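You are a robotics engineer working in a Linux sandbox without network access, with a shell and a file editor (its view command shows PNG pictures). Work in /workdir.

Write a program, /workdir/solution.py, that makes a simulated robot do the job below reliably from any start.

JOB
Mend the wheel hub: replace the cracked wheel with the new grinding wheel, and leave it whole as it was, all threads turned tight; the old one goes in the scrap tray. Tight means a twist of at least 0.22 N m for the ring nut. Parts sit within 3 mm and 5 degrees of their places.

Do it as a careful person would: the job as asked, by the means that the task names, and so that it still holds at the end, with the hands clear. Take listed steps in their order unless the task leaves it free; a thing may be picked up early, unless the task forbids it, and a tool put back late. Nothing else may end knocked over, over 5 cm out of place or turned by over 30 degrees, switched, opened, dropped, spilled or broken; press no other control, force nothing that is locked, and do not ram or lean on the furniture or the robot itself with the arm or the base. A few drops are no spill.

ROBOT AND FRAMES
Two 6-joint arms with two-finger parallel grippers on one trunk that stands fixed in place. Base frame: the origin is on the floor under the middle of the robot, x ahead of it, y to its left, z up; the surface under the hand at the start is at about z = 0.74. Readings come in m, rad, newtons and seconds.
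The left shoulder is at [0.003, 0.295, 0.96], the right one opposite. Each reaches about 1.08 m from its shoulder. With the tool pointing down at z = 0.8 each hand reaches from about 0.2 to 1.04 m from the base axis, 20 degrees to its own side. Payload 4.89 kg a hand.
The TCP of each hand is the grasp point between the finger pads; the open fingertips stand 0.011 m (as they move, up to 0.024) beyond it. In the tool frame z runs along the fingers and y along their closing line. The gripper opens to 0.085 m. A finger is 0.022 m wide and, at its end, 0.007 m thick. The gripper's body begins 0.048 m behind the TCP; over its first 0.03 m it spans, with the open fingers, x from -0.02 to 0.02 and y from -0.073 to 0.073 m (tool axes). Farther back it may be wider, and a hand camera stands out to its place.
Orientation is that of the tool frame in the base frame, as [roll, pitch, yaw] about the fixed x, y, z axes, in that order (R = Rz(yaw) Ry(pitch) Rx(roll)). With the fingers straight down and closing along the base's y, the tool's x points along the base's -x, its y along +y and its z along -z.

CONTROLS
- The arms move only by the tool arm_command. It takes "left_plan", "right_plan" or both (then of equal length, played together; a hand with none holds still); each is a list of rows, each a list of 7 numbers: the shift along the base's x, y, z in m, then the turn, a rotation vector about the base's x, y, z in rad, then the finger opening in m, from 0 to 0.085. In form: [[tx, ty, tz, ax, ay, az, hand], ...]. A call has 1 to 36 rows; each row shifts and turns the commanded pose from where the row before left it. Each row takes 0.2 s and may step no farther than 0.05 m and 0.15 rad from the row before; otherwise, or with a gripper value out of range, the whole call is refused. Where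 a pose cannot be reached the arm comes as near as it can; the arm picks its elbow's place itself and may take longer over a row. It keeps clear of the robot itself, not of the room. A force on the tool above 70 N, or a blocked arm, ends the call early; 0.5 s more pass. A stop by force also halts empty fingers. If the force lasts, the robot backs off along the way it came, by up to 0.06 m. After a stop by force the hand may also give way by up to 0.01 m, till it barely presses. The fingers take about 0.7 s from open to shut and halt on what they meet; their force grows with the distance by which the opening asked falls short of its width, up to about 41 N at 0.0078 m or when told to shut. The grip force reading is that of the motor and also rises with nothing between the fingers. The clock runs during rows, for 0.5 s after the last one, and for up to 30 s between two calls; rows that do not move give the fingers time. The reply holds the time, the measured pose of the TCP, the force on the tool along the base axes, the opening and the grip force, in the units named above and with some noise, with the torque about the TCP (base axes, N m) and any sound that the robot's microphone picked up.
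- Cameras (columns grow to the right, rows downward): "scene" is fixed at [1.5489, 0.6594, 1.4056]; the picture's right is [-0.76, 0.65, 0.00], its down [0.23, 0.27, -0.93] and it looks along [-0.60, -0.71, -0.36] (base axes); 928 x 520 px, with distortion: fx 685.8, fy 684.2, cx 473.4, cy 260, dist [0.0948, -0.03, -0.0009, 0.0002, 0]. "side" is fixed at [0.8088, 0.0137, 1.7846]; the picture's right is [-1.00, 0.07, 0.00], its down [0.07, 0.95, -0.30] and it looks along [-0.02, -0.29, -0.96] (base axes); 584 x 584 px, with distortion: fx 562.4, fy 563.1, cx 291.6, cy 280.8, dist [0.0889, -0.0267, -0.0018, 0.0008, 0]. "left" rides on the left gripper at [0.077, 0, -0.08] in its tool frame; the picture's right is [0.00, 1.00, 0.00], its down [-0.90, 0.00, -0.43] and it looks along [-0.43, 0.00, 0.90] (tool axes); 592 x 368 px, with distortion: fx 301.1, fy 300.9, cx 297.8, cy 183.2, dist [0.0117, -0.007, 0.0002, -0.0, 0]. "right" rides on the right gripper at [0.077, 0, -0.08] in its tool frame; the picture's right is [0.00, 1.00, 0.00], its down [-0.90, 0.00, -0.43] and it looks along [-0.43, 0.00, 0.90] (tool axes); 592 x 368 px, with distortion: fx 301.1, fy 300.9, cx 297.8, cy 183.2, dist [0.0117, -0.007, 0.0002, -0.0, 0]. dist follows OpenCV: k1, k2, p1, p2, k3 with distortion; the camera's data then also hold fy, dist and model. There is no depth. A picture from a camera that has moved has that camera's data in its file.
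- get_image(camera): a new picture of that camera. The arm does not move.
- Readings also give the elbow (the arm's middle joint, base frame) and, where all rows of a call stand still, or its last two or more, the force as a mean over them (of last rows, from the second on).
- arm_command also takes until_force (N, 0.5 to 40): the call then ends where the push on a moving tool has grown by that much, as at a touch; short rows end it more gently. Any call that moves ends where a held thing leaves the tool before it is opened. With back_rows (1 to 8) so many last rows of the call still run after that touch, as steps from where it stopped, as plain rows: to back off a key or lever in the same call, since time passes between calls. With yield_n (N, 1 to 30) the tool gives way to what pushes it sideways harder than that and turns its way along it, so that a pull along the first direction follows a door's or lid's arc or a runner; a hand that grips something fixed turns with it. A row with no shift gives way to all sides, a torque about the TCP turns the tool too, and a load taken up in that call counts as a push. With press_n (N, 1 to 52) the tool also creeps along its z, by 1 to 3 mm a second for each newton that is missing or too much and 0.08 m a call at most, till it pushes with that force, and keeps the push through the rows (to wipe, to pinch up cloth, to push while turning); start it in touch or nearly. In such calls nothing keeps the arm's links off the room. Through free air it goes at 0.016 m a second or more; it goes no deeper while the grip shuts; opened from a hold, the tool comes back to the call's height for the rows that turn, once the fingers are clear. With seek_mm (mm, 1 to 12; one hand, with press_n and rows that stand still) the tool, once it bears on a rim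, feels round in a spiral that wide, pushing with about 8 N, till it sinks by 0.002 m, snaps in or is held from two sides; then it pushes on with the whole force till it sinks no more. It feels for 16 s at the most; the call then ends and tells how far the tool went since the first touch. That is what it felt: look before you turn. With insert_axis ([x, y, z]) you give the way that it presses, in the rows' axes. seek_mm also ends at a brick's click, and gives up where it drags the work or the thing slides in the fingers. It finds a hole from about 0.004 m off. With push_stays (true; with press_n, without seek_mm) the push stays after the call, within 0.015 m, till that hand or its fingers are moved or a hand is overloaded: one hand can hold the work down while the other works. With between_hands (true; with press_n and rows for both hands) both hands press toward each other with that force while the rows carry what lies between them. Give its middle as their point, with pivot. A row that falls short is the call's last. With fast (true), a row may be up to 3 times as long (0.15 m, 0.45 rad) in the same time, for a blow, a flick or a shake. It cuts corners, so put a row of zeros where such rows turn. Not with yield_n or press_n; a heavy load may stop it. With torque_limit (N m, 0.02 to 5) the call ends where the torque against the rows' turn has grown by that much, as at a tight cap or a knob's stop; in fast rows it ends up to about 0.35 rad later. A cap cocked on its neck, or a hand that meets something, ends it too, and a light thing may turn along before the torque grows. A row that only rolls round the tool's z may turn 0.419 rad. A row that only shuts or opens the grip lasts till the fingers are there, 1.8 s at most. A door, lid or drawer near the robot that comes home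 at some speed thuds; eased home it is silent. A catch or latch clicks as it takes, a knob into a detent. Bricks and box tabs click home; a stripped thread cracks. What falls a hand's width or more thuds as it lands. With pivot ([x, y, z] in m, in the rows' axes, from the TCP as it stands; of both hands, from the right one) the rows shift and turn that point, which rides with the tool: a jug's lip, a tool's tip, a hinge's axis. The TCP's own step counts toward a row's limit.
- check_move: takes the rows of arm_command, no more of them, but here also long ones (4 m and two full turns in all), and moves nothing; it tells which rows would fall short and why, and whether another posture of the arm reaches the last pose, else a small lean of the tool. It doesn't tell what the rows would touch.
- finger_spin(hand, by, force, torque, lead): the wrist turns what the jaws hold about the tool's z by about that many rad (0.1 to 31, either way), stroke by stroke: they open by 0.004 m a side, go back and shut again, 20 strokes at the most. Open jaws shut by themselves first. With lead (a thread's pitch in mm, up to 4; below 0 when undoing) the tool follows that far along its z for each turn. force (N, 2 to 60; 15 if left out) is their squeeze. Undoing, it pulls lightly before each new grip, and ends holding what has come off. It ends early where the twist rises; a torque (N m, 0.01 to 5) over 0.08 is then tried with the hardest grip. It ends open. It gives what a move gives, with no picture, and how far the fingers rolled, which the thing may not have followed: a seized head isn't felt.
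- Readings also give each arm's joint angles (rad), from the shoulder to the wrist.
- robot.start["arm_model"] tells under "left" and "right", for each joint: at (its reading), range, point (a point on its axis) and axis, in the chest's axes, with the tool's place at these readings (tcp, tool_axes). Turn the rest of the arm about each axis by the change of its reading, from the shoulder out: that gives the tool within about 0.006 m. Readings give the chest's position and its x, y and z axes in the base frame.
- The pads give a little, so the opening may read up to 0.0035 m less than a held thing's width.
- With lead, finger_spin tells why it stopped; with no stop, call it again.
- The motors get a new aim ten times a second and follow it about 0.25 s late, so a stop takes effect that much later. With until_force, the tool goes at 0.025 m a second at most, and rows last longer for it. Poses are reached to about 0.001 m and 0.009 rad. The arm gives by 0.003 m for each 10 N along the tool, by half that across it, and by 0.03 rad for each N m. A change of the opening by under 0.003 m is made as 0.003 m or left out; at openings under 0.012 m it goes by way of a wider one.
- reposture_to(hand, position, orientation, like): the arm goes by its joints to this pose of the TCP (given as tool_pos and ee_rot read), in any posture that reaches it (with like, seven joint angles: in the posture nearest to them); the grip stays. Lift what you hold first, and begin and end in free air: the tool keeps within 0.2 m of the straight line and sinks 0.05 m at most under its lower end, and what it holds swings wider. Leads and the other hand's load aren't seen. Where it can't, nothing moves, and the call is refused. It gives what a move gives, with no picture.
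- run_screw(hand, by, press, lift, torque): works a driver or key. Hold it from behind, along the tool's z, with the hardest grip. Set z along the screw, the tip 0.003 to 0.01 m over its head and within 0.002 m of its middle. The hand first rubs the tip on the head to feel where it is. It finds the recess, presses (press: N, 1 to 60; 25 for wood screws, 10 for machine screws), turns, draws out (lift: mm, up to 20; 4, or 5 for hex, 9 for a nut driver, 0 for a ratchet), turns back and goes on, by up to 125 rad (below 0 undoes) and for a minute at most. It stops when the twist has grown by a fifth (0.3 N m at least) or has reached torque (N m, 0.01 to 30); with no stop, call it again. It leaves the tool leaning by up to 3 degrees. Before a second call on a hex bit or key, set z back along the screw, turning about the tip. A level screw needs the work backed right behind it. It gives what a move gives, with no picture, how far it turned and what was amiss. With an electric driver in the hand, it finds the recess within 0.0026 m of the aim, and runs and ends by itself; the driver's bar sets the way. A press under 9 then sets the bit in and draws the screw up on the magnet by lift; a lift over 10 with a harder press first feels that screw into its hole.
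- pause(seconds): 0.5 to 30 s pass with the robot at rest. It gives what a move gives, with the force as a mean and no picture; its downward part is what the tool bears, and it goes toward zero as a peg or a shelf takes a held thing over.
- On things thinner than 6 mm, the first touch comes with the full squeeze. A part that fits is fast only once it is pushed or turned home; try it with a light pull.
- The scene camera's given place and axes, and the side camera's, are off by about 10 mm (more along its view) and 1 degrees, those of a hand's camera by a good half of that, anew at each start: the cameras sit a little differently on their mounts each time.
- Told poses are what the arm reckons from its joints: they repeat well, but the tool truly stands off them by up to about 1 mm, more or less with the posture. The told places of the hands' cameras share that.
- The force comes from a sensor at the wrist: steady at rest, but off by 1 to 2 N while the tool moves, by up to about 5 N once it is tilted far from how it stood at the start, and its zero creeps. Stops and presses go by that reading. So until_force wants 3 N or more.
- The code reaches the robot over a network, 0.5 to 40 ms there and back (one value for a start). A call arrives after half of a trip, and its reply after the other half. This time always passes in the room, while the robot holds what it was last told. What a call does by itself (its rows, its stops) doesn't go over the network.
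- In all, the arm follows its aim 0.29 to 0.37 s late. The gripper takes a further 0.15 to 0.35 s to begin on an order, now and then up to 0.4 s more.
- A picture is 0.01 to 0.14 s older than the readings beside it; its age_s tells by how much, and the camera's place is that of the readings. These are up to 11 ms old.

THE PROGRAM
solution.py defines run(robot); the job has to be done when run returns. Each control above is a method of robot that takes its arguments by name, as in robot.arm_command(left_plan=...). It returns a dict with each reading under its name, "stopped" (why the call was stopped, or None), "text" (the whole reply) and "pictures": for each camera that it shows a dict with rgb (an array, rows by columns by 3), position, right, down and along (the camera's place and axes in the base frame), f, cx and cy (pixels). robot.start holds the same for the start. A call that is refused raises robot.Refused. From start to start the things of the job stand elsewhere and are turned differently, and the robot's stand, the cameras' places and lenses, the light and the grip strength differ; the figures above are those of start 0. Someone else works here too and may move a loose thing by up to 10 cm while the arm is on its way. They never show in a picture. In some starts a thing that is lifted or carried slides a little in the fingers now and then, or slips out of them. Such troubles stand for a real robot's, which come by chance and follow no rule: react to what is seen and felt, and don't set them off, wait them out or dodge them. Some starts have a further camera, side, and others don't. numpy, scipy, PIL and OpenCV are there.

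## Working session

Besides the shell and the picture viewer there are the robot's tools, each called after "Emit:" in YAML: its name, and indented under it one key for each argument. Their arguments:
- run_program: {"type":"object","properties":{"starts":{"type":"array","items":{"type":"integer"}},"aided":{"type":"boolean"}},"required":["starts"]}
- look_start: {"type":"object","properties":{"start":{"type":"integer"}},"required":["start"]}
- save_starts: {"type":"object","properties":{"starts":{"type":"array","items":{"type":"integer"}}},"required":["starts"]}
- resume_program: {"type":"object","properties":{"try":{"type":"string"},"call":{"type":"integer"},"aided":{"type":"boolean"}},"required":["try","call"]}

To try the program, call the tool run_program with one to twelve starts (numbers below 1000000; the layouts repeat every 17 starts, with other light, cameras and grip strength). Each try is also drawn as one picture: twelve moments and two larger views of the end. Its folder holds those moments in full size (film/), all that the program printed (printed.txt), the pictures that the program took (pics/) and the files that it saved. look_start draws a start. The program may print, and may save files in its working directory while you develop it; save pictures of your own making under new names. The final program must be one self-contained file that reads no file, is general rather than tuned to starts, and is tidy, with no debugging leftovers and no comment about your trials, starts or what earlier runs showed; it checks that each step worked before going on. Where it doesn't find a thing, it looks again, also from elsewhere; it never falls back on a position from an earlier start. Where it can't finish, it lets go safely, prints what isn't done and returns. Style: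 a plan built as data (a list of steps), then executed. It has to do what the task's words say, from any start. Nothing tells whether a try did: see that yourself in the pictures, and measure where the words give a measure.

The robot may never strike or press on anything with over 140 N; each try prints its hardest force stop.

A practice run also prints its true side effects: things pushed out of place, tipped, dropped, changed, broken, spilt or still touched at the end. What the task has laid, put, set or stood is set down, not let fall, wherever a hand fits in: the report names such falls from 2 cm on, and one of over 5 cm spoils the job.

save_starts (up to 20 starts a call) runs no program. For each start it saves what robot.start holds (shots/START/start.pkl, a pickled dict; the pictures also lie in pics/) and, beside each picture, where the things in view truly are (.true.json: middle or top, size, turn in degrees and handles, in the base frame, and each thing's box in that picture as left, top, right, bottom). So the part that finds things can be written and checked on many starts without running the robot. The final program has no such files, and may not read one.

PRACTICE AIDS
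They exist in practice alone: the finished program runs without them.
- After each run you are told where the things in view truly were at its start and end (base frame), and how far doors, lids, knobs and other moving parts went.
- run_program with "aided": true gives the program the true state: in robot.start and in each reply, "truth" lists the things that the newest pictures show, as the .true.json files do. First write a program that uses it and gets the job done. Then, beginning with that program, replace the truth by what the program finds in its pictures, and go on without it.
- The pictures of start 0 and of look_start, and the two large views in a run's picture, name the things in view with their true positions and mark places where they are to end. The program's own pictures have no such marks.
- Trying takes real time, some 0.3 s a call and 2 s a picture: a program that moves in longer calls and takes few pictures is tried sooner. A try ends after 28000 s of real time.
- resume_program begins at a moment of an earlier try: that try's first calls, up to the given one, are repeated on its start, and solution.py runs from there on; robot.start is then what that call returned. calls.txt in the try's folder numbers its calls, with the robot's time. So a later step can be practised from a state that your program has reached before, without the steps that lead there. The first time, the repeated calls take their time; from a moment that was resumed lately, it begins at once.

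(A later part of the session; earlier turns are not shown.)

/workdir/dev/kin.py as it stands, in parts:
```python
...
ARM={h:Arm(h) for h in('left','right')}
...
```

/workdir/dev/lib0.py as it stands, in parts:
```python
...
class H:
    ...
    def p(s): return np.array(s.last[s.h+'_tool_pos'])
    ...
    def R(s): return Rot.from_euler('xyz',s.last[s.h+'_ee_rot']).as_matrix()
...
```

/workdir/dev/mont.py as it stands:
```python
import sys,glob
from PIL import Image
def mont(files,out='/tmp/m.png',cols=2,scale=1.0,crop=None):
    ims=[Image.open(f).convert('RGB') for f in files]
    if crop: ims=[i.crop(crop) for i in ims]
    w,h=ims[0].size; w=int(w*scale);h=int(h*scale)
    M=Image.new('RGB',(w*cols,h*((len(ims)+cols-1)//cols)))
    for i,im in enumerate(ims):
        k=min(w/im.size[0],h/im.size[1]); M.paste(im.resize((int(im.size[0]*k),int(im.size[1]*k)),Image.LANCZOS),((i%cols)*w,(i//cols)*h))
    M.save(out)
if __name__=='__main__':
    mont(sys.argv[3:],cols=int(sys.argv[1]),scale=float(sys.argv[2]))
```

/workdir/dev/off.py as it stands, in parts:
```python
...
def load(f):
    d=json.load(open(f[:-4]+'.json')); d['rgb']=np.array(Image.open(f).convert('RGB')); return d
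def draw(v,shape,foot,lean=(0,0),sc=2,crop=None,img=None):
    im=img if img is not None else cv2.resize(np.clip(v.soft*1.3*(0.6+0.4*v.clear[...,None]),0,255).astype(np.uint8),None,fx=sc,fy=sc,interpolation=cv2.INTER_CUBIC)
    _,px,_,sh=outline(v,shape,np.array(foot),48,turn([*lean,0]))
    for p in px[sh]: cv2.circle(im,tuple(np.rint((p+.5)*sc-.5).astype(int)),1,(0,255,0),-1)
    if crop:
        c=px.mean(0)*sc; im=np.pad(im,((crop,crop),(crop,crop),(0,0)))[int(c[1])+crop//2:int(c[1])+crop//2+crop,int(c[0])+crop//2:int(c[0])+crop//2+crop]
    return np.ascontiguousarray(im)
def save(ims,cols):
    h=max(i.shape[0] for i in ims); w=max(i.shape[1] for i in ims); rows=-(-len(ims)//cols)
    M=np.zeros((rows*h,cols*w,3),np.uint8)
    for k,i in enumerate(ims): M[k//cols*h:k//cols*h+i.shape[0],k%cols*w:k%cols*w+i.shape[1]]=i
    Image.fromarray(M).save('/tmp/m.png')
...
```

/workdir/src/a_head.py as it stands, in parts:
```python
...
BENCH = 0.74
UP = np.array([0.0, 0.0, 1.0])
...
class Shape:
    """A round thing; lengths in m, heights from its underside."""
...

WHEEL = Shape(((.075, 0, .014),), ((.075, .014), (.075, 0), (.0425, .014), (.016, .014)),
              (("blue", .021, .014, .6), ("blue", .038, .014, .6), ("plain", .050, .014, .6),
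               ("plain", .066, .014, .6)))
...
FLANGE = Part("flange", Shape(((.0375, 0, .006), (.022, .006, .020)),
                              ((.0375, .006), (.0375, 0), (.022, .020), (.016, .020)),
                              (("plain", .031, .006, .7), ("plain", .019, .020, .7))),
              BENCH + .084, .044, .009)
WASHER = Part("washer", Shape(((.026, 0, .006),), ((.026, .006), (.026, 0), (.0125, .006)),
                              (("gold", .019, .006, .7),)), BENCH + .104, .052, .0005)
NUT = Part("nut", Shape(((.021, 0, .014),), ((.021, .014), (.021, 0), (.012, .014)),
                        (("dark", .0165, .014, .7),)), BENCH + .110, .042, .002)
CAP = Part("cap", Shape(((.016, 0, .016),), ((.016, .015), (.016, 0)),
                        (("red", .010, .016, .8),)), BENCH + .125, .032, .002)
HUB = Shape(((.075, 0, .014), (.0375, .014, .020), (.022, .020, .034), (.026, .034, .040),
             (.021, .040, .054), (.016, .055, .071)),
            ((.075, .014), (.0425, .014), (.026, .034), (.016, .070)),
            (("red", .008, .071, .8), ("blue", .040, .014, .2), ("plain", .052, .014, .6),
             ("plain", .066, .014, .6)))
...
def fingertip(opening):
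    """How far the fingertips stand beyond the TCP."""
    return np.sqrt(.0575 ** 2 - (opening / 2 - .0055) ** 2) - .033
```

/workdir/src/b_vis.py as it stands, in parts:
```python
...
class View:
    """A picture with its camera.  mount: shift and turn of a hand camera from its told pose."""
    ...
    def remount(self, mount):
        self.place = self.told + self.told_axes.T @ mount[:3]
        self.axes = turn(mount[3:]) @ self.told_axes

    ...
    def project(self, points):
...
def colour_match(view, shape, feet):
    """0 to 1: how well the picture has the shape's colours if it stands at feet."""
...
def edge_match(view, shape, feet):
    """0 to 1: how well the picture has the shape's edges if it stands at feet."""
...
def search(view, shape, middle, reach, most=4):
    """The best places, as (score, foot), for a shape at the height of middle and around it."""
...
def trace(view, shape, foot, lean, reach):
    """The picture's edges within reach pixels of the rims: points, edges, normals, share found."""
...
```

```bash
cd /workdir/dev; cat > t2.py <<'E'
from off import *
fs=sorted(glob.glob('/workdir/runs/018_start13/pics/0*_right.png'))[1:9]
V=[View(load(f),opening=.085) for f in fs]
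fo=[search(v,HUB,[.85,-.29,WHEEL_SEAT],.05,1)[0] for v in V]
for s,f in fo: print(round(s,2),f)
t0=time.time()
hub=np.mean([f for s,f in fo],0)
foot,_,mount,share=fit(V,HUB,hub,(.02,.02,0),mount=np.zeros(6),reaches=(12,8,5,3,2,2)); print(foot,mount*1e3,share,time.time()-t0)
for sub in ([0,2,5,7],[1,3,4,6],[4,5,6,7],[0,1,2,3]):
    f2,_,m2,sh=fit([V[i] for i in sub],HUB,hub,(.02,.02,0),mount=np.zeros(6),reaches=(12,8,5,3,2,2)); print(sub,f2,m2*1e3,sh)
for v in V: v.remount(mount)
for v in V: print(fit([v],HUB,foot,(.01,.01,0))[0::3])
for rim in HUB.rims+((.016,.071),(.026,.040),(.021,.054),(.0375,.014),(.0375,.020)):
    sh=Shape(HUB.solids,(rim,),()); tr=[trace(v,sh,foot,np.eye(3),2) for v in V]
    def res(x):
        return np.concatenate([((v.project(foot+np.c_[p[:,:2]*(1+x[0]/rim[0]),p[:,2]+x[1]])-e)*n).sum(1) for v,(p,e,n,_) in zip(V,tr)])
    r=least_squares(res,[0,0],loss='cauchy',f_scale=.5,x_scale=1e-3); print(rim,r.x*1e3,np.median(abs(r.fun)),len(r.fun),np.mean([t[3] for t in tr]))
save([draw(V[i],HUB,foot,crop=520) for i in (1,6)],2)
np.save('/tmp/mount13.npy',mount)
E
rm -f /tmp/m.png; python3 t2.py
```

```text
0.73 [ 0.8553 -0.2927  0.81  ]
0.73 [ 0.8513 -0.2953  0.81  ]
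0.72 [ 0.848  -0.2907  0.81  ]
0.72 [ 0.852  -0.2873  0.81  ]
0.69 [ 0.852  -0.2873  0.81  ]
0.67 [ 0.848  -0.2907  0.81  ]
0.69 [ 0.8507 -0.296   0.81  ]
0.66 [ 0.856  -0.2927  0.81  ]
[ 0.8519 -0.2919  0.81  ] [ 4.9516  2.873  -0.7701 -8.158   4.5031 -3.119 ] 0.7980952124963947 0.9970309734344482
[0, 2, 5, 7] [ 0.8519 -0.2919  0.81  ] [ 4.5699  2.7444 -0.7343 -7.4574  2.5407  0.5167] 0.7796076245592207
[1, 3, 4, 6] [ 0.8518 -0.2918  0.81  ] [ 4.8004  2.9733 -0.8416 -8.8648  3.4169 -0.6135] 0.8145196440645224
[4, 5, 6, 7] [ 0.8519 -0.2919  0.81  ] [  4.5429   3.3478  -0.8308 -12.1001   2.2346   2.4723] 0.7700856519165311
[0, 1, 2, 3] [ 0.8518 -0.2919  0.81  ] [  4.697    4.265   -0.8476 -13.3136   2.4926   2.6203] 0.8277545327754533
(array([ 0.8519, -0.2922,  0.81  ]), 0.819327731092437)
(array([ 0.8516, -0.2918,  0.81  ]), 0.7605042016806722)
(array([ 0.8519, -0.2916,  0.81  ]), 0.7782426778242678)
(array([ 0.852 , -0.2917,  0.81  ]), 0.8)
(array([ 0.8517, -0.2919,  0.81  ]), 0.7801724137931034)
(array([ 0.852, -0.292,  0.81 ]), 0.721030042918455)
(array([ 0.852 , -0.2919,  0.81  ]), 0.7629310344827587)
(array([ 0.8518, -0.2917,  0.81  ]), 0.771551724137931)
(0.075, 0.014) [0.1015 0.2183] 0.294169650623711 553 0.953125
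(0.0425, 0.014) [-0.9334  1.8381] 0.2300595955334841 422 0.6433495104569005
(0.026, 0.034) [-0.3589  0.3054] 0.5241577775083877 201 0.6532258064516129
(0.016, 0.07) [ 0.024 -0.258] 0.4372960535339233 513 0.828125
(0.016, 0.071) [ 0.0036 -1.2241] 0.42285954713278157 499 0.7013888888888888
(0.026, 0.04) [-0.4413  0.5269] 0.5514403332466412 383 0.747380834049717
(0.021, 0.054) [-0.4367  0.82  ] 0.36320407135591415 372 0.7801776960784313
(0.0375, 0.014) [0.1927 5.2373] 0.3169066867974554 203 0.7962962962962963
(0.0375, 0.02) [ 0.2546 -0.1518] 0.3038224683149394 461 0.9763412816691506
```

View /tmp/m.png

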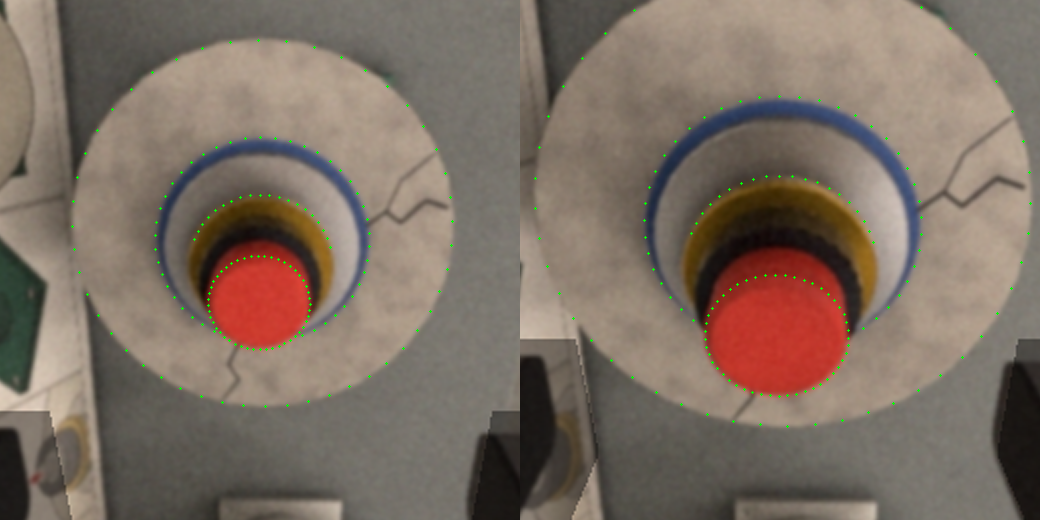

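```bash
cd /workdir/dev; python3 - <<'E'
import re
p='/workdir/src/a_head.py'; s=open(p).read()
s=s.replace("(.0425, .014), (.016, .014))","(.0415, .014), (.016, .014))").replace("((.075, .014), (.0425, .014), (.026, .034), (.016, .070))","((.075, .014), (.0415, .014), (.0375, .020), (.016, .070))")
open(p,'w').write(s)
E
cat > t3.py <<'E'
from off import *
fs=sorted(glob.glob('/workdir/runs/018_start13/pics/0*_right.png'))[1:9]
V=[View(load(f),opening=.085) for f in fs]
foot,_,mount,share=fit(V,HUB,[.85,-.29,.81],(.02,.02,0),mount=np.zeros(6),reaches=(12,8,5,3,2,2)); print(foot,mount*1e3,share)
np.save('/tmp/mount13.npy',mount)
P='/workdir/runs/016_start13/pics/%d_right.png'; ims=[]
for n,w,parts in ((254,.065,(FLANGE,NUT,WASHER,CAP)),(266,.07,(FLANGE,WASHER,NUT,CAP)),(279,.06,(FLANGE,WASHER,NUT,CAP))):
    v=View(load(P%n),mount,w)
    for p in parts:
        t0=time.time(); r=search(v,p.shape,[.42,-.33,BENCH],.16,3); o=''
        if r and r[0][0]>.4:
            f,_,_,sh=fit([v],p.shape,r[0][1],(.005,.005,0)); f3,_,_,sh3=fit([v],p.shape,r[0][1],(.005,.005,.005)); o=f'{f} {sh:.2f} {f3} {sh3:.2f}'
            if n==266 or p is FLANGE and n==254: ims.append(draw(v,p.shape,f,crop=300))
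        print(n,p.name,[round(a,2) for a,b in r],o,round(time.time()-t0,1))
for n,p,tcp in ((259,FLANGE,[0.8511,-0.291,0.9153]),(272,WASHER,[0.851,-0.2907,0.9068]),(284,NUT,[0.8501,-0.2915,0.9084])):
    v=View(load(P%n),mount,p.width); exp=np.array(tcp)-UP*(fingertip(p.width)+p.tips)
    f,l,_,sh=fit([v],p.shape,exp,(.004,.001,.004),reaches=(8,5,3,2)); print(p.name,(f-exp)*1e3,sh, edge_match(v,p.shape,f[None]),colour_match(v,p.shape,f[None])); ims.append(draw(v,p.shape,f,crop=420))
    f,l,_,sh=fit([v],p.shape,exp,(.004,.001,.004),.1,reaches=(8,5,3,2)); print(p.name,(f-exp)*1e3,l,sh)
save(ims,4)
for f in sorted(glob.glob('/workdir/runs/014_start13/pics/*_right.png')):
    v=View(load(f),mount,.035); r=search(v,WHEEL,[1.09,-.28,.8],.1,2)
    if r: print(f[-14:],v.place,[round(a,2) for a,b in r],fit([v],WHEEL,r[0][1],(.005,.005,0))[::3],fit([v],WHEEL,r[0][1],(.005,.005,.005))[::3])
E
rm -f /tmp/m.png; python3 t3.py
```

```text
[ 0.8519 -0.2919  0.81  ] [ 5.2379  2.8908 -0.4126 -7.7669  6.2335 -7.5321] 0.9142738456156716
254 flange [0.79, 0.49, 0.31] [ 0.3513 -0.3311  0.74  ] 0.92 [ 0.3519 -0.3312  0.7382] 0.99 2.9
254 nut [0.76, 0.47, 0.36] [ 0.4436 -0.3329  0.74  ] 0.96 [ 0.4483 -0.3331  0.7344] 0.93 0.4
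254 washer []  0.1
254 cap [0.42, 0.4, 0.4] [ 0.549  -0.3139  0.74  ] 0.54 [ 0.5537 -0.3137  0.7363] 0.51 0.3
266 flange [0.39, 0.31, 0.3]  1.7
266 washer [0.82, 0.05, 0.04] [ 0.4416 -0.4207  0.74  ] 0.96 [ 0.4424 -0.4207  0.7377] 0.99 0.2
266 nut [0.77, 0.3, 0.26] [ 0.4452 -0.3307  0.74  ] 0.97 [ 0.4461 -0.3296  0.7376] 0.97 0.3
266 cap [0.8, 0.44, 0.41] [ 0.4463 -0.2403  0.74  ] 0.98 [ 0.4476 -0.2371  0.7367] 0.94 0.3
279 flange [0.36, 0.35, 0.25]  2.0
279 washer []  0.1
279 nut [0.62, 0.26, 0.24] [ 0.4434 -0.3309  0.74  ] 0.84 [ 0.4447 -0.3309  0.7365] 0.85 0.5
279 cap [0.8, 0.5, 0.46] [ 0.4446 -0.2403  0.74  ] 0.98 [ 0.445  -0.2399  0.739 ] 0.99 0.4
flange [ 1.8798 -1.2426 -2.079 ] 0.640625 [0.5499] [1.]
flange [ 2.0452 -0.7345 -2.4728] [0.0501 0.0179] 0.6735751295336787
washer [ 0.0249 -0.8569  0.4717] 0.6756756756756757 [0.678] [1.]
washer [ 3.5348 -1.1472 -3.724 ] [ 0.0041 -0.0638] 0.7450980392156863
nut [ 3.5039 -1.1076 -5.2444] 0.7567567567567568 [0.617] [1.]
nut [ 4.4087 -1.2033 -6.1669] [-0.0079 -0.0188] 0.7533333333333333
/222_right.png [ 0.8474 -0.0852  0.9879] [0.81, 0.24] (array([ 1.0944, -0.2809,  0.8   ]), 0.9032258064516129) (array([ 1.0945, -0.281 ,  0.7999]), 0.9032258064516129)
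/224_right.png [ 0.9491 -0.1322  0.9179] [0.8, 0.27] (array([ 1.0929, -0.282 ,  0.8   ]), 0.8193832599118943) (array([ 1.0927, -0.2819,  0.8002]), 0.8281938325991189)
/226_right.png [ 0.9493 -0.1327  0.8363] [0.45] (array([ 1.0943, -0.2887,  0.8   ]), 0.7479674796747967) (array([ 1.0938, -0.2881,  0.8002]), 0.7276422764227642)
/229_right.png [ 0.9867 -0.1507  0.8307] [0.36] (array([ 1.0983, -0.2884,  0.8   ]), 0.7041666666666667) (array([ 1.098 , -0.287 ,  0.8004]), 0.7280334728033473)
```

View /tmp/m.png

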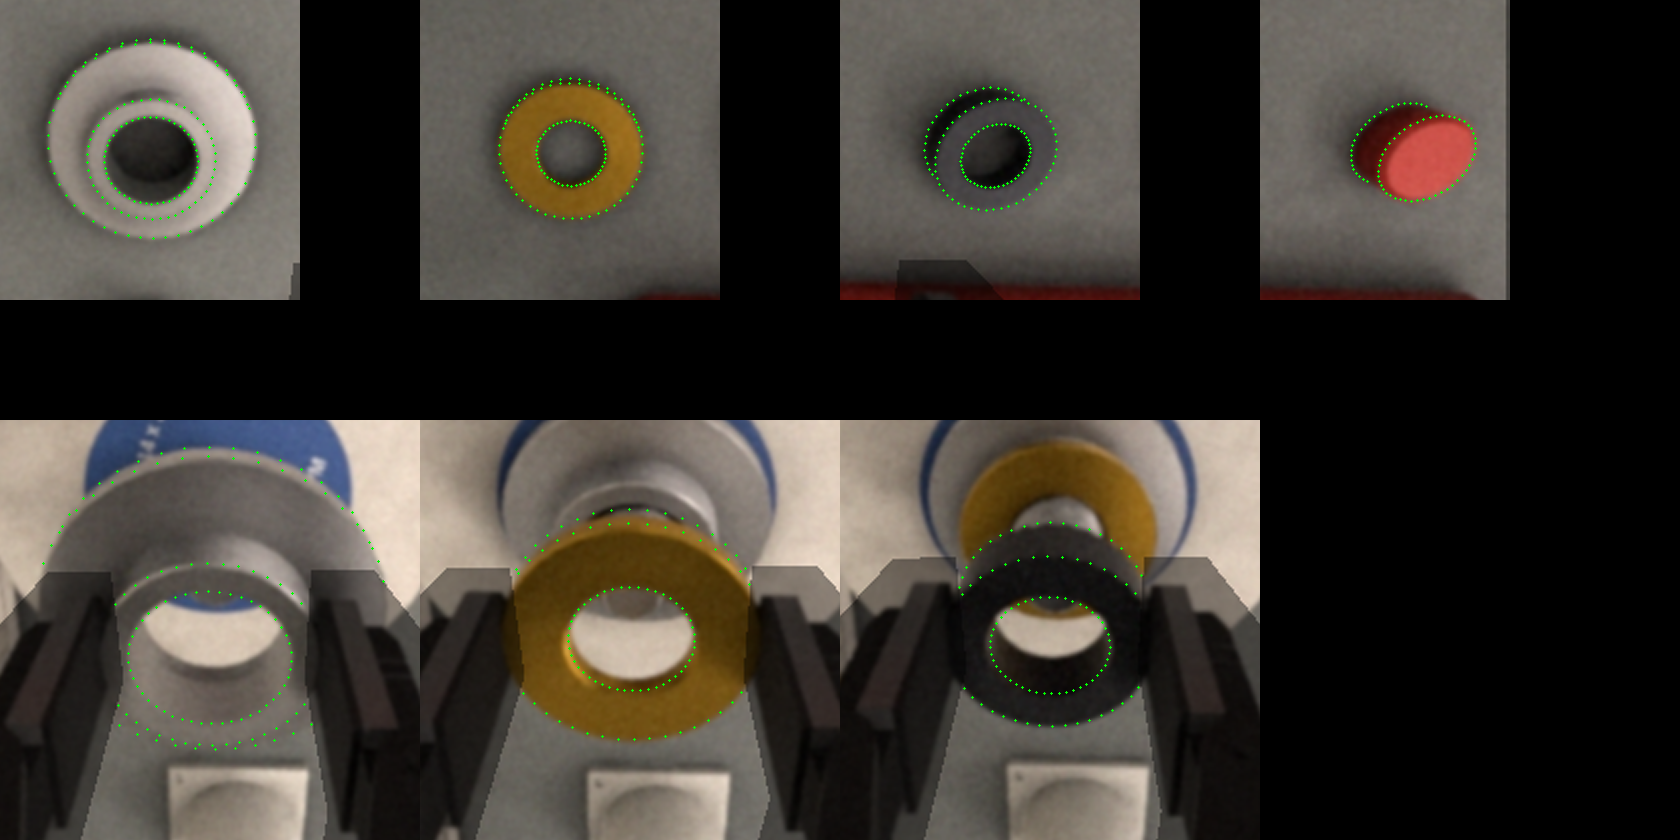

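```bash
cd /workdir/dev; grep '^roll' ../runs/018_start13/printed.txt | head -7 | cut -c1-60;  sed -n 1,14p ../runs/018_start13/printed.txt | cut -c1-60 | grep go; cat > t4.py <<'E'
from off import *
T2C=np.array([[0,1,0],[-.903,0,-.43],[-.43,0,.903]])
for f in sorted(glob.glob('/workdir/runs/018_start13/pics/0*_right.png'))[:9]:
    d=load(f); M=np.array([d[k] for k in('right','down','along')]); R=M.T@T2C
    print(f[-13:],np.array(d['position'])-R@[.077,0,-.08],R[:,2],d['age_s'])
for s in (0,1,2,3,13):
    d=pickle.load(open(f'/workdir/shots/{s}/start.pkl','rb'))
    for h in('left','right'):
        p=d['pictures'][h]; R=Rotation.from_euler('xyz',d[h+'_ee_rot']).as_matrix(); M=np.array([p[k] for k in('right','down','along')])
        print(s,h,R.T@(p['position']-np.array(d[h+'_tool_pos'])),(M@R)[2],(M@R)[0])
E
python3 t4.py
```

```text
roll         t=9.1 p=[ 0.8497 -0.2907  0.9705] F=[0.3 0.1 0.
roll         t=11.0 p=[ 0.8497 -0.2907  0.9706] F=[ 0.1  0. 
roll         t=12.8 p=[ 0.8497 -0.2907  0.9705] F=[ 0.1 -0.2
roll         t=14.7 p=[ 0.8496 -0.2906  0.9705] F=[ 0.   0.6
roll         t=17.7 p=[ 0.8498 -0.2904  0.9108] F=[ 0.  -0.7
roll         t=19.5 p=[ 0.8498 -0.2904  0.9107] F=[ 0.4 -0.5
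roll         t=21.4 p=[ 0.8498 -0.2903  0.9107] F=[-0.1 -0.5
go           t=3.5 p=[0.3488 0.4999 1.1997] F=[0.4 0.1 0. ] 
go           t=6.5 p=[ 0.8496 -0.2906  1.0004] F=[ 0.1  0.1 
go           t=7.3 p=[ 0.8496 -0.2907  0.9709] F=[ 0.3 -0.2 
go           t=15.8 p=[ 0.8499 -0.2906  0.9104] F=[ 0.5  0.1
go           t=24.0 p=[ 0.8499 -0.2909  0.8886] F=[0.  0.1 0
000_right.png [ 0.4832 -0.4036  1.0961] [ 0.0012 -0.0008 -1.0001] 0.035
006_right.png [ 0.8505 -0.2919  0.9709] [ 0.0011  0.0024 -1.0001] 0.025
008_right.png [ 0.8505 -0.2917  0.9711] [ 0.0021 -0.001  -1.0002] 0.039
011_right.png [ 0.8506 -0.2916  0.971 ] [-0.0039 -0.0013 -1.0001] 0.02
013_right.png [ 0.8504 -0.2916  0.971 ] [-0.     -0.0026 -1.0002] 0.025
015_right.png [ 0.8509 -0.2918  0.911 ] [-0.0009 -0.0026 -1.0001] 0.03
017_right.png [ 0.8511 -0.2917  0.9113] [-0.0003 -0.0004 -1.0002] 0.021
020_right.png [ 0.8511 -0.2914  0.9111] [ 0.0026  0.0018 -1.0001] 0.026
022_right.png [ 0.8508 -0.2914  0.9115] [-0.0008  0.0041 -1.0002] 0.03
0 left [ 0.0764  0.0004 -0.0805] [-0.4304 -0.0003  0.9027] [-0.      1.      0.0003]
0 right [ 0.0779  0.0009 -0.0805] [-0.4302 -0.0017  0.9028] [-0.0014  1.      0.0013]
1 left [ 0.0768 -0.0011 -0.0804] [-0.4319 -0.0017  0.9019] [0.0005 1.     0.0021]
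1 right [ 0.0756  0.0005 -0.0806] [-0.4324 -0.0005  0.9017] [0.0006 1.     0.0008]
2 left [ 0.0767 -0.0008 -0.0804] [-0.4288  0.0016  0.9034] [ 0.0002  1.     -0.0016]
2 right [ 0.076   0.0005 -0.0804] [-0.4291  0.0022  0.9033] [ 0.001  1.    -0.002]
3 left [ 0.0764  0.0004 -0.0804] [-0.4301 -0.0004  0.9028] [-0.0004  1.      0.0003]
3 right [ 0.0782  0.0006 -0.0805] [-0.4298 -0.0013  0.9029] [0.0008 1.     0.0018]
13 left [ 0.078  -0.0004 -0.0805] [-0.4295  0.      0.9031] [-0.0006  1.     -0.0003]
13 right [ 0.0756 -0.0011 -0.0808] [-0.4292  0.001   0.9032] [ 0.0007  1.     -0.0009]
```

```bash
cd /workdir; ls runs/013_start13/pics/*_right.png runs/012_start13/pics/*_right.png runs/015_start13/pics/*_right.png| tr '\n' ' '; rm -f /tmp/m.png; python3 dev/mont.py 3 0.75 $(ls runs/013_start13/pics/*_right.png | head -3) $(ls runs/014_start13/pics/*_right.png | sed -n '1p;2p') $(ls runs/015_start13/pics/*_right.png | head -1); cat dev/e8.py dev/e9.py | cut -c1-250; cat dev/plan1.py dev/plan2.py | head -50 | cut -c1-220
```

```text
runs/012_start13/pics/184_right.png runs/012_start13/pics/187_right.png runs/012_start13/pics/198_right.png runs/013_start13/pics/201_right.png runs/013_start13/pics/206_right.png runs/013_start13/pics/219_right.png def run(robot):
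    a=H(robot,'right'); arm=ARM['right']; a.g=.035
    c=np.array([1.09,-.28,.807]); az=-25
    a.go(a.cp+[0,0,.12]); a.go(*pinch(c,az,8,.20,.16),rs=.08); a.pic()
    a.go(*pinch(c,az,8,.088,.09)); a.pic();  print(a.q)
    a.go(*pinch(c,az,8,.088,.008),until_force=6,step=.005); a.pic(); a.pic('scene')
    a.go(*pinch(c,az,8,.046,.003),until_force=6,step=.005); a.pic(); a.pic('scene'); print(a.q)
    a.go(hold=3); a.grip(.022,1); a.go(a.cp+[0,0,.007],g=0,step=.002);a.go(hold=3); tr(a.pic('scene'),'grinding wheel')
    a.by([0,0,.02],until_force=15,step=.004); a.go(hold=3); tr(a.pic('scene'),'grinding wheel'); a.pic()
    a.by([0,0,.08],step=.02)
    hub=np.array([.85,-.29,.817])
    a.go(*pinch(hub,-42,0,.046,.09),step=.025,rs=.07,hold=3); tr(a.pic('scene'),'grinding wheel'); a.pic()
def run(robot):
    a=H(robot,'right'); arm=ARM['right']; a.g=0
    hub=np.array([.85,-.29,.817]); p0,R0=pinch(hub,-42,0,.046,0); p0=p0+[-.001,.001,0]
    for off in ([0,0,0],[.0035,.0035,0],[.0025,-.0025,0]):
        a.go(p0+off+[0,0,.078],R0,hold=2)
        a.go(p0+off+[0,0,-.003],until_force=4,step=.003,tag='down'); print('  h',a.p[2]-p0[2]); tr(a.pic('scene'),'grinding wheel')
        for k in range(2):
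          if a.p[2]-p0[2]>.004:
            a.cmd([[0,0,0,0,0,0,0]]*3,press_n=8,seek_mm=5,insert_axis=[0,0,-1],tag='seek'); print('  h',a.p[2]-p0[2]); tr(a.pic('scene'),'grinding wheel')
        a.by([0,0,p0[2]+.078-a.cp[2]],step=.005,until_force=15,hold=2); a.sync()
from plan0 import *
for h,hub,yaw in [('right',(.85,-.19),0),('right',(.85,-.24),0),('right',(.85,-.29),0)]:
  arm=ARM[h]; hub=np.array(hub); Y=rot([0,0,1],yaw); c=np.r_[hub,.807]+Y@[.24,.01,0]
  for dep in (.068,.075,.082):
    out=[]
    for pit,w in ((4,.03),(6,.03),(8,.035),(10,.04),(12,.045),(15,.055)):
        res=[]
        for az in np.arange(-34,-8,1.):
            a=np.radians(az)+yaw; u=np.array([np.cos(a),np.sin(a),0]); best=(1,'');ok=True
            th=np.radians(pit)
            # lower pad passes 3 mm under the rim
            rise=-.007-.003+w/2/np.cos(th)-(.075-dep)*np.tan(th)
            R=side(a,th)
            for back,up,ww in ((0,0,w),(.017,0,w),(.035,0,w),(0,.02,.014)):
                p=c-dep*u+[0,0,rise+up]-back*R[:,2]
                q=sol(arm,p,R)
                if q is None or q[3]<.2: ok=False;break
                best=min(best,clear(spheres(arm,q,ww),hub,yaw))
                if back==0 and up==0: q0=q
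            if ok: res.append((best[0],f"p{pit} az{az:.0f}:{best[0]*1e3:.0f}{best[1][:2]}(e{q0[3]:.2f})"))
        if res: out.append(max(res)[1])
    print(hub,dep,' | '.join(out))
from plan0 import *
def traypath(c,az):
    u=np.array([np.cos(az),np.sin(az),0]); out=[]
    for th,w,hE,back in ((24,.014,.16,0),(24,.014,.061,0),(24,.032,.061,0),(36,.05,.051,0),(48,.066,.042,0),(60,.07,.033,0),(60,.07,.033,.025),(60,.07,.1,.025)):
        t=np.radians(th); R=side(az,t); h=min(hE,.061)
        E=c+(.075-np.sqrt(.15**2-h**2)-back)*u+[0,0,hE]
        d=-R[:,1]*np.sign(R[2,1])
        out.append((E+(.03-tip(w))*R[:,2]-w/2*d,R,w))
    return out
if __name__=='__main__':
  for h,hub,yaw in [('right',(.85,-.29),0),('right',(.85,-.19),0),('right',(.8,-.34),0),('right',(.8,-.24),0),('left',(.806,.255),np.pi/4),('left',(.771,.29),np.pi/4)]:
    arm=ARM[h]; Y=rot([0,0,1],yaw); c=np.r_[hub,.744]+Y@[-.25,0,0]; print(h,hub)
    for az in (-75,-60,-45,-30,-15,0,15):
        qs=[sol(arm,p,R) for p,R,w in traypath(c,np.radians(az)+yaw)]
        if any(q is None for q in qs): continue
        qs=np.array(qs); print('  ',az,'min',qs.min(0).round(2)[[0,1,3,4,5,6]],'max',qs.max(0).round(2)[[0,1,3,4,5,6]])ls: cannot access 'runs/015_start13/pics/*_right.png': No such file or directory
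ls: cannot access 'runs/015_start13/pics/*_right.png': No such file or directory
```

View /tmp/m.png

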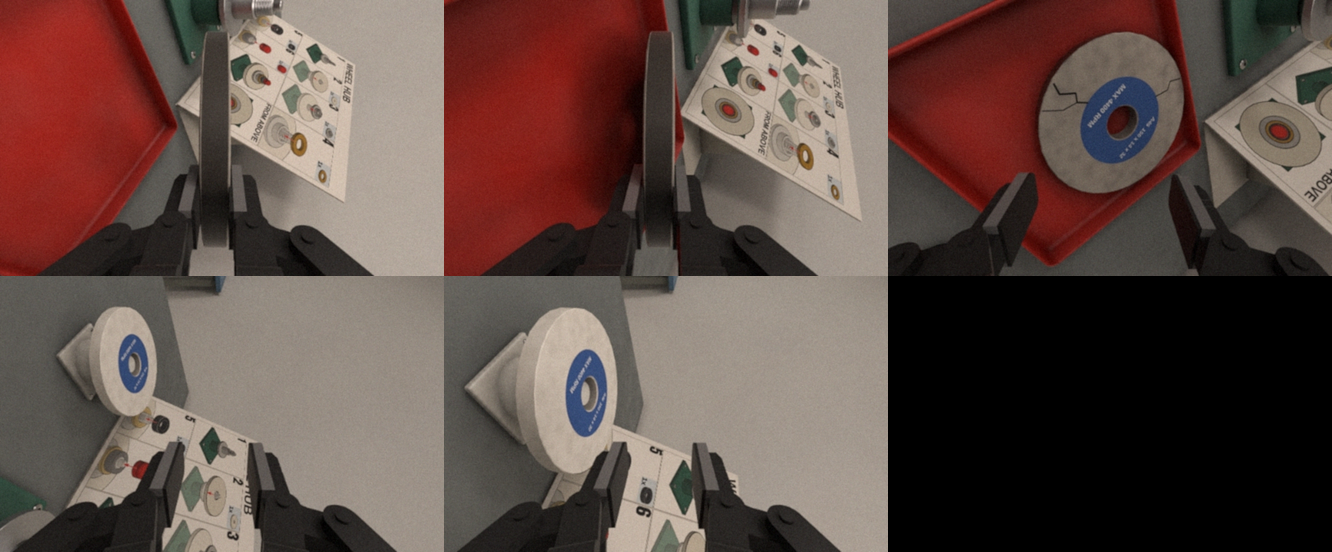

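```bash
cd /workdir/dev; python3 - <<'E'
from kin import *
for h in ARM:
    a=ARM[h]; print(h); print(np.c_[a.P,a.A,a.rng]); print(a.tcp,a.R)
import pickle
print({(tuple(d['chest position']),str(d['chest axes']),str(np.round(d['arm_model']['right']['point'][0],3))) for d in (pickle.load(open(f'/workdir/shots/{s}/start.pkl','rb')) for s in range(17))})
for s in range(17):
    d=pickle.load(open(f'/workdir/shots/{s}/start.pkl','rb')); print(s,d['left_tool_pos'],d['right_tool_pos'],d['left_ee_rot'][2],d['right_ee_rot'][2],d['left_joint angles'][5],d['right_joint angles'][5])
E
grep -h "seek" ../runs/015_start13/printed.txt | cut -c1-420 | head -3
```

```text
left
[[ 0.06    0.42    0.96    0.      0.     -1.     -2.9671  2.9671]
 [ 0.0601  0.282   0.96   -0.      1.      0.     -1.6581  1.9548]
 [ 0.0601  0.282   0.96    0.      0.      0.      0.      0.    ]
 [ 0.06    0.413   1.385  -0.      1.      0.      0.0349  2.8623]
 [ 0.0601  0.413   1.777   0.     -1.     -0.     -1.1519  4.7648]
 [ 0.0602  0.286   1.777   1.      0.     -0.     -2.9671  2.9671]
 [ 0.1602  0.186   1.7769 -0.      1.     -0.     -3.0543  3.0543]]
[0.1601 0.0439 1.777 ] [[-1. -0.  0.]
 [-0. -0. -1.]
 [ 0. -1.  0.]]
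right
[[ 0.06   -0.42    0.96    0.      0.      1.     -2.9671  2.9671]
 [ 0.06   -0.282   0.96    0.      1.      0.     -1.6581  1.9548]
 [ 0.06   -0.282   0.96    0.      0.      0.      0.      0.    ]
 [ 0.06   -0.413   1.385   0.      1.     -0.      0.0349  2.8623]
 [ 0.0601 -0.413   1.777  -0.     -1.      0.     -1.1519  4.7648]
 [ 0.0601 -0.286   1.777  -1.      0.      0.     -2.9671  2.9671]
 [ 0.16   -0.186   1.777   0.      1.     -0.     -3.0543  3.0543]]
[ 0.1601 -0.044   1.777 ] [[-1.  0.  0.]
 [ 0.  0.  1.]
 [ 0.  1. -0.]]
{((-0.0, -0.0, 0.9599), '[[1.0, 0.0, 0.0], [0.0, 1.0, 0.0], [0.0, 0.0, 1.0]]', '[ 0.06 -0.42  0.  ]'), ((-0.0, -0.0001, 0.9601), '[[1.0, 0.0, 0.0], [0.0, 1.0, 0.0], [0.0, 0.0, 1.0]]', '[ 0.06 -0.42  0.  ]'), ((0.0001, -0.0, 0.9599), '[[1.0, 0.0, 0.0], [0.0, 1.0, 0.0], [0.0, 0.0, 1.0]]', '[ 0.06 -0.42  0.  ]'), ((-0.0001, 0.0, 0.96), '[[1.0, 0.0, 0.0], [0.0, 1.0, 0.0], [0.0, 0.0, 1.0]]', '[ 0.06 -0.42  0.  ]'), ((0.0, 0.0001, 0.96), '[[1.0, 0.0004, 0.0], [-0.0004, 1.0, 0.0], [0.0, 0.0, 1.0]]', '[ 0.06 -0.42  0.  ]'), ((0.0, -0.0002, 0.9601), '[[1.0, 0.0, 0.0], [0.0, 1.0, 0.0], [0.0, 0.0, 1.0]]', '[ 0.06 -0.42  0.  ]'), ((0.0001, 0.0001, 0.9602), '[[1.0, 0.0004, 0.0], [-0.0004, 1.0, 0.0], [0.0, 0.0, 1.0]]', '[ 0.06 -0.42  0.  ]'), ((-0.0001, -0.0001, 0.96), '[[1.0, 0.0004, 0.0], [-0.0004, 1.0, 0.0], [0.0, 0.0, 1.0]]', '[ 0.06 -0.42  0.  ]'), ((0.0001, 0.0001, 0.96), '[[1.0, 0.0004, 0.0], [-0.0004, 1.0, 0.0], [0.0, 0.0, 1.0]]', '[ 0.06 -0.42  0.  ]'), ((0.0002, -0.0001, 0.96), '[[1.0, 0.0004, 0.0], [-0.0004, 1.0, 0.0], [0.0, 0.0, 1.0]]', '[ 0.06 -0.42  0.  ]'), ((-0.0001, -0.0003, 0.96), '[[1.0, 0.0, 0.0], [0.0, 1.0, 0.0], [0.0, 0.0, 1.0]]', '[ 0.06 -0.42  0.  ]'), ((0.0, -0.0001, 0.9599), '[[1.0, 0.0, 0.0], [0.0, 1.0, 0.0], [0.0, 0.0,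 1.0]]', '[ 0.06 -0.42  0.  ]'), ((0.0, -0.0001, 0.9598), '[[1.0, 0.0, 0.0], [0.0, 1.0, 0.0], [0.0, 0.0, 1.0]]', '[ 0.06 -0.42  0.  ]'), ((0.0001, 0.0001, 0.96), '[[1.0, 0.0, 0.0], [0.0, 1.0, 0.0], [0.0, 0.0, 1.0]]', '[ 0.06 -0.42  0.  ]'), ((-0.0, -0.0, 0.9601), '[[1.0, 0.0, 0.0], [0.0, 1.0, 0.0], [0.0, 0.0, 1.0]]', '[ 0.06 -0.42  0.  ]')}
0 [0.5587, 0.0445, 1.0907] [0.5045, -0.3693, 1.1484] 3.141 3.142 1.571 1.571
1 [0.546, 0.1257, 1.0633] [0.6091, -0.4174, 1.1013] 3.141 3.141 1.571 1.571
2 [0.4707, 0.0595, 1.1447] [0.5753, -0.4221, 1.1611] -3.14 -3.142 1.571 1.571
3 [0.5944, 0.5331, 1.0908] [0.5602, -0.01, 1.0951] -3.141 -3.142 1.571 1.571
4 [0.5512, 0.1033, 1.1221] [0.4577, -0.3235, 1.149] -3.142 3.142 1.571 1.571
5 [0.4686, 0.0732, 1.1438] [0.5237, -0.4229, 1.0723] -3.141 -3.142 1.571 1.571
6 [0.4721, 0.043, 1.1491] [0.4665, -0.5428, 1.1337] 3.142 3.141 1.571 1.571
7 [0.5606, -0.0091, 1.0773] [0.6168, -0.4469, 1.0606] -3.141 3.14 1.571 1.571
8 [0.6003, 0.1029, 1.0704] [0.4497, -0.4466, 1.0868] -3.14 3.141 1.571 1.571
9 [0.5566, 0.067, 1.0786] [0.4834, -0.4457, 1.092] 3.142 -3.14 1.571 1.571
10 [0.5544, 0.0769, 1.0784] [0.4447, -0.3413, 1.1647] -3.141 3.141 1.571 1.571
11 [0.5536, 0.0862, 1.0592] [0.5544, -0.4245, 1.165] 3.142 3.142 1.571 1.571
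12 [0.4725, 0.0366, 1.1105] [0.532, -0.426, 1.1439] 3.138 -3.141 1.571 1.571
13 [0.4744, -0.0089, 1.1577] [0.4819, -0.4027, 1.0953] -3.138 -3.142 1.573 1.573
14 [0.4746, 0.4897, 1.1071] [0.5599, 0.0292, 1.0573] 3.142 -3.14 1.571 1.571
15 [0.507, 0.4282, 1.1648] [0.5503, -0.1044, 1.0615] 3.141 3.142 1.569 1.571
16 [0.4744, 0.0109, 1.13] [0.463, -0.3728, 1.0958] -3.14 -3.14 1.571 1.571
seek         t=441.7 p=[ 0.7992 -0.2402  0.8153] F=[-0.1  2.1 -4.3] T=[0.18, 0.1, 0.02] w=0.0139 gf=42.0  ['the right tool went since the first touch: [-0.0014, -0.0007, -0.0327]', 'stopped in row 3 (right hand): it sank and bears again, or i']
seek         t=459.2 p=[ 0.7974 -0.2421  0.8158] F=[-1.3  1.9 -3.9] T=[0.17, 0.1, 0.14] w=0.0139 gf=41.5  ['the right tool went since the first touch: [-0.0027, 0.0021, -0.0323]', 'stopped in row 3 (right hand): it sank and bears again, or i']
```

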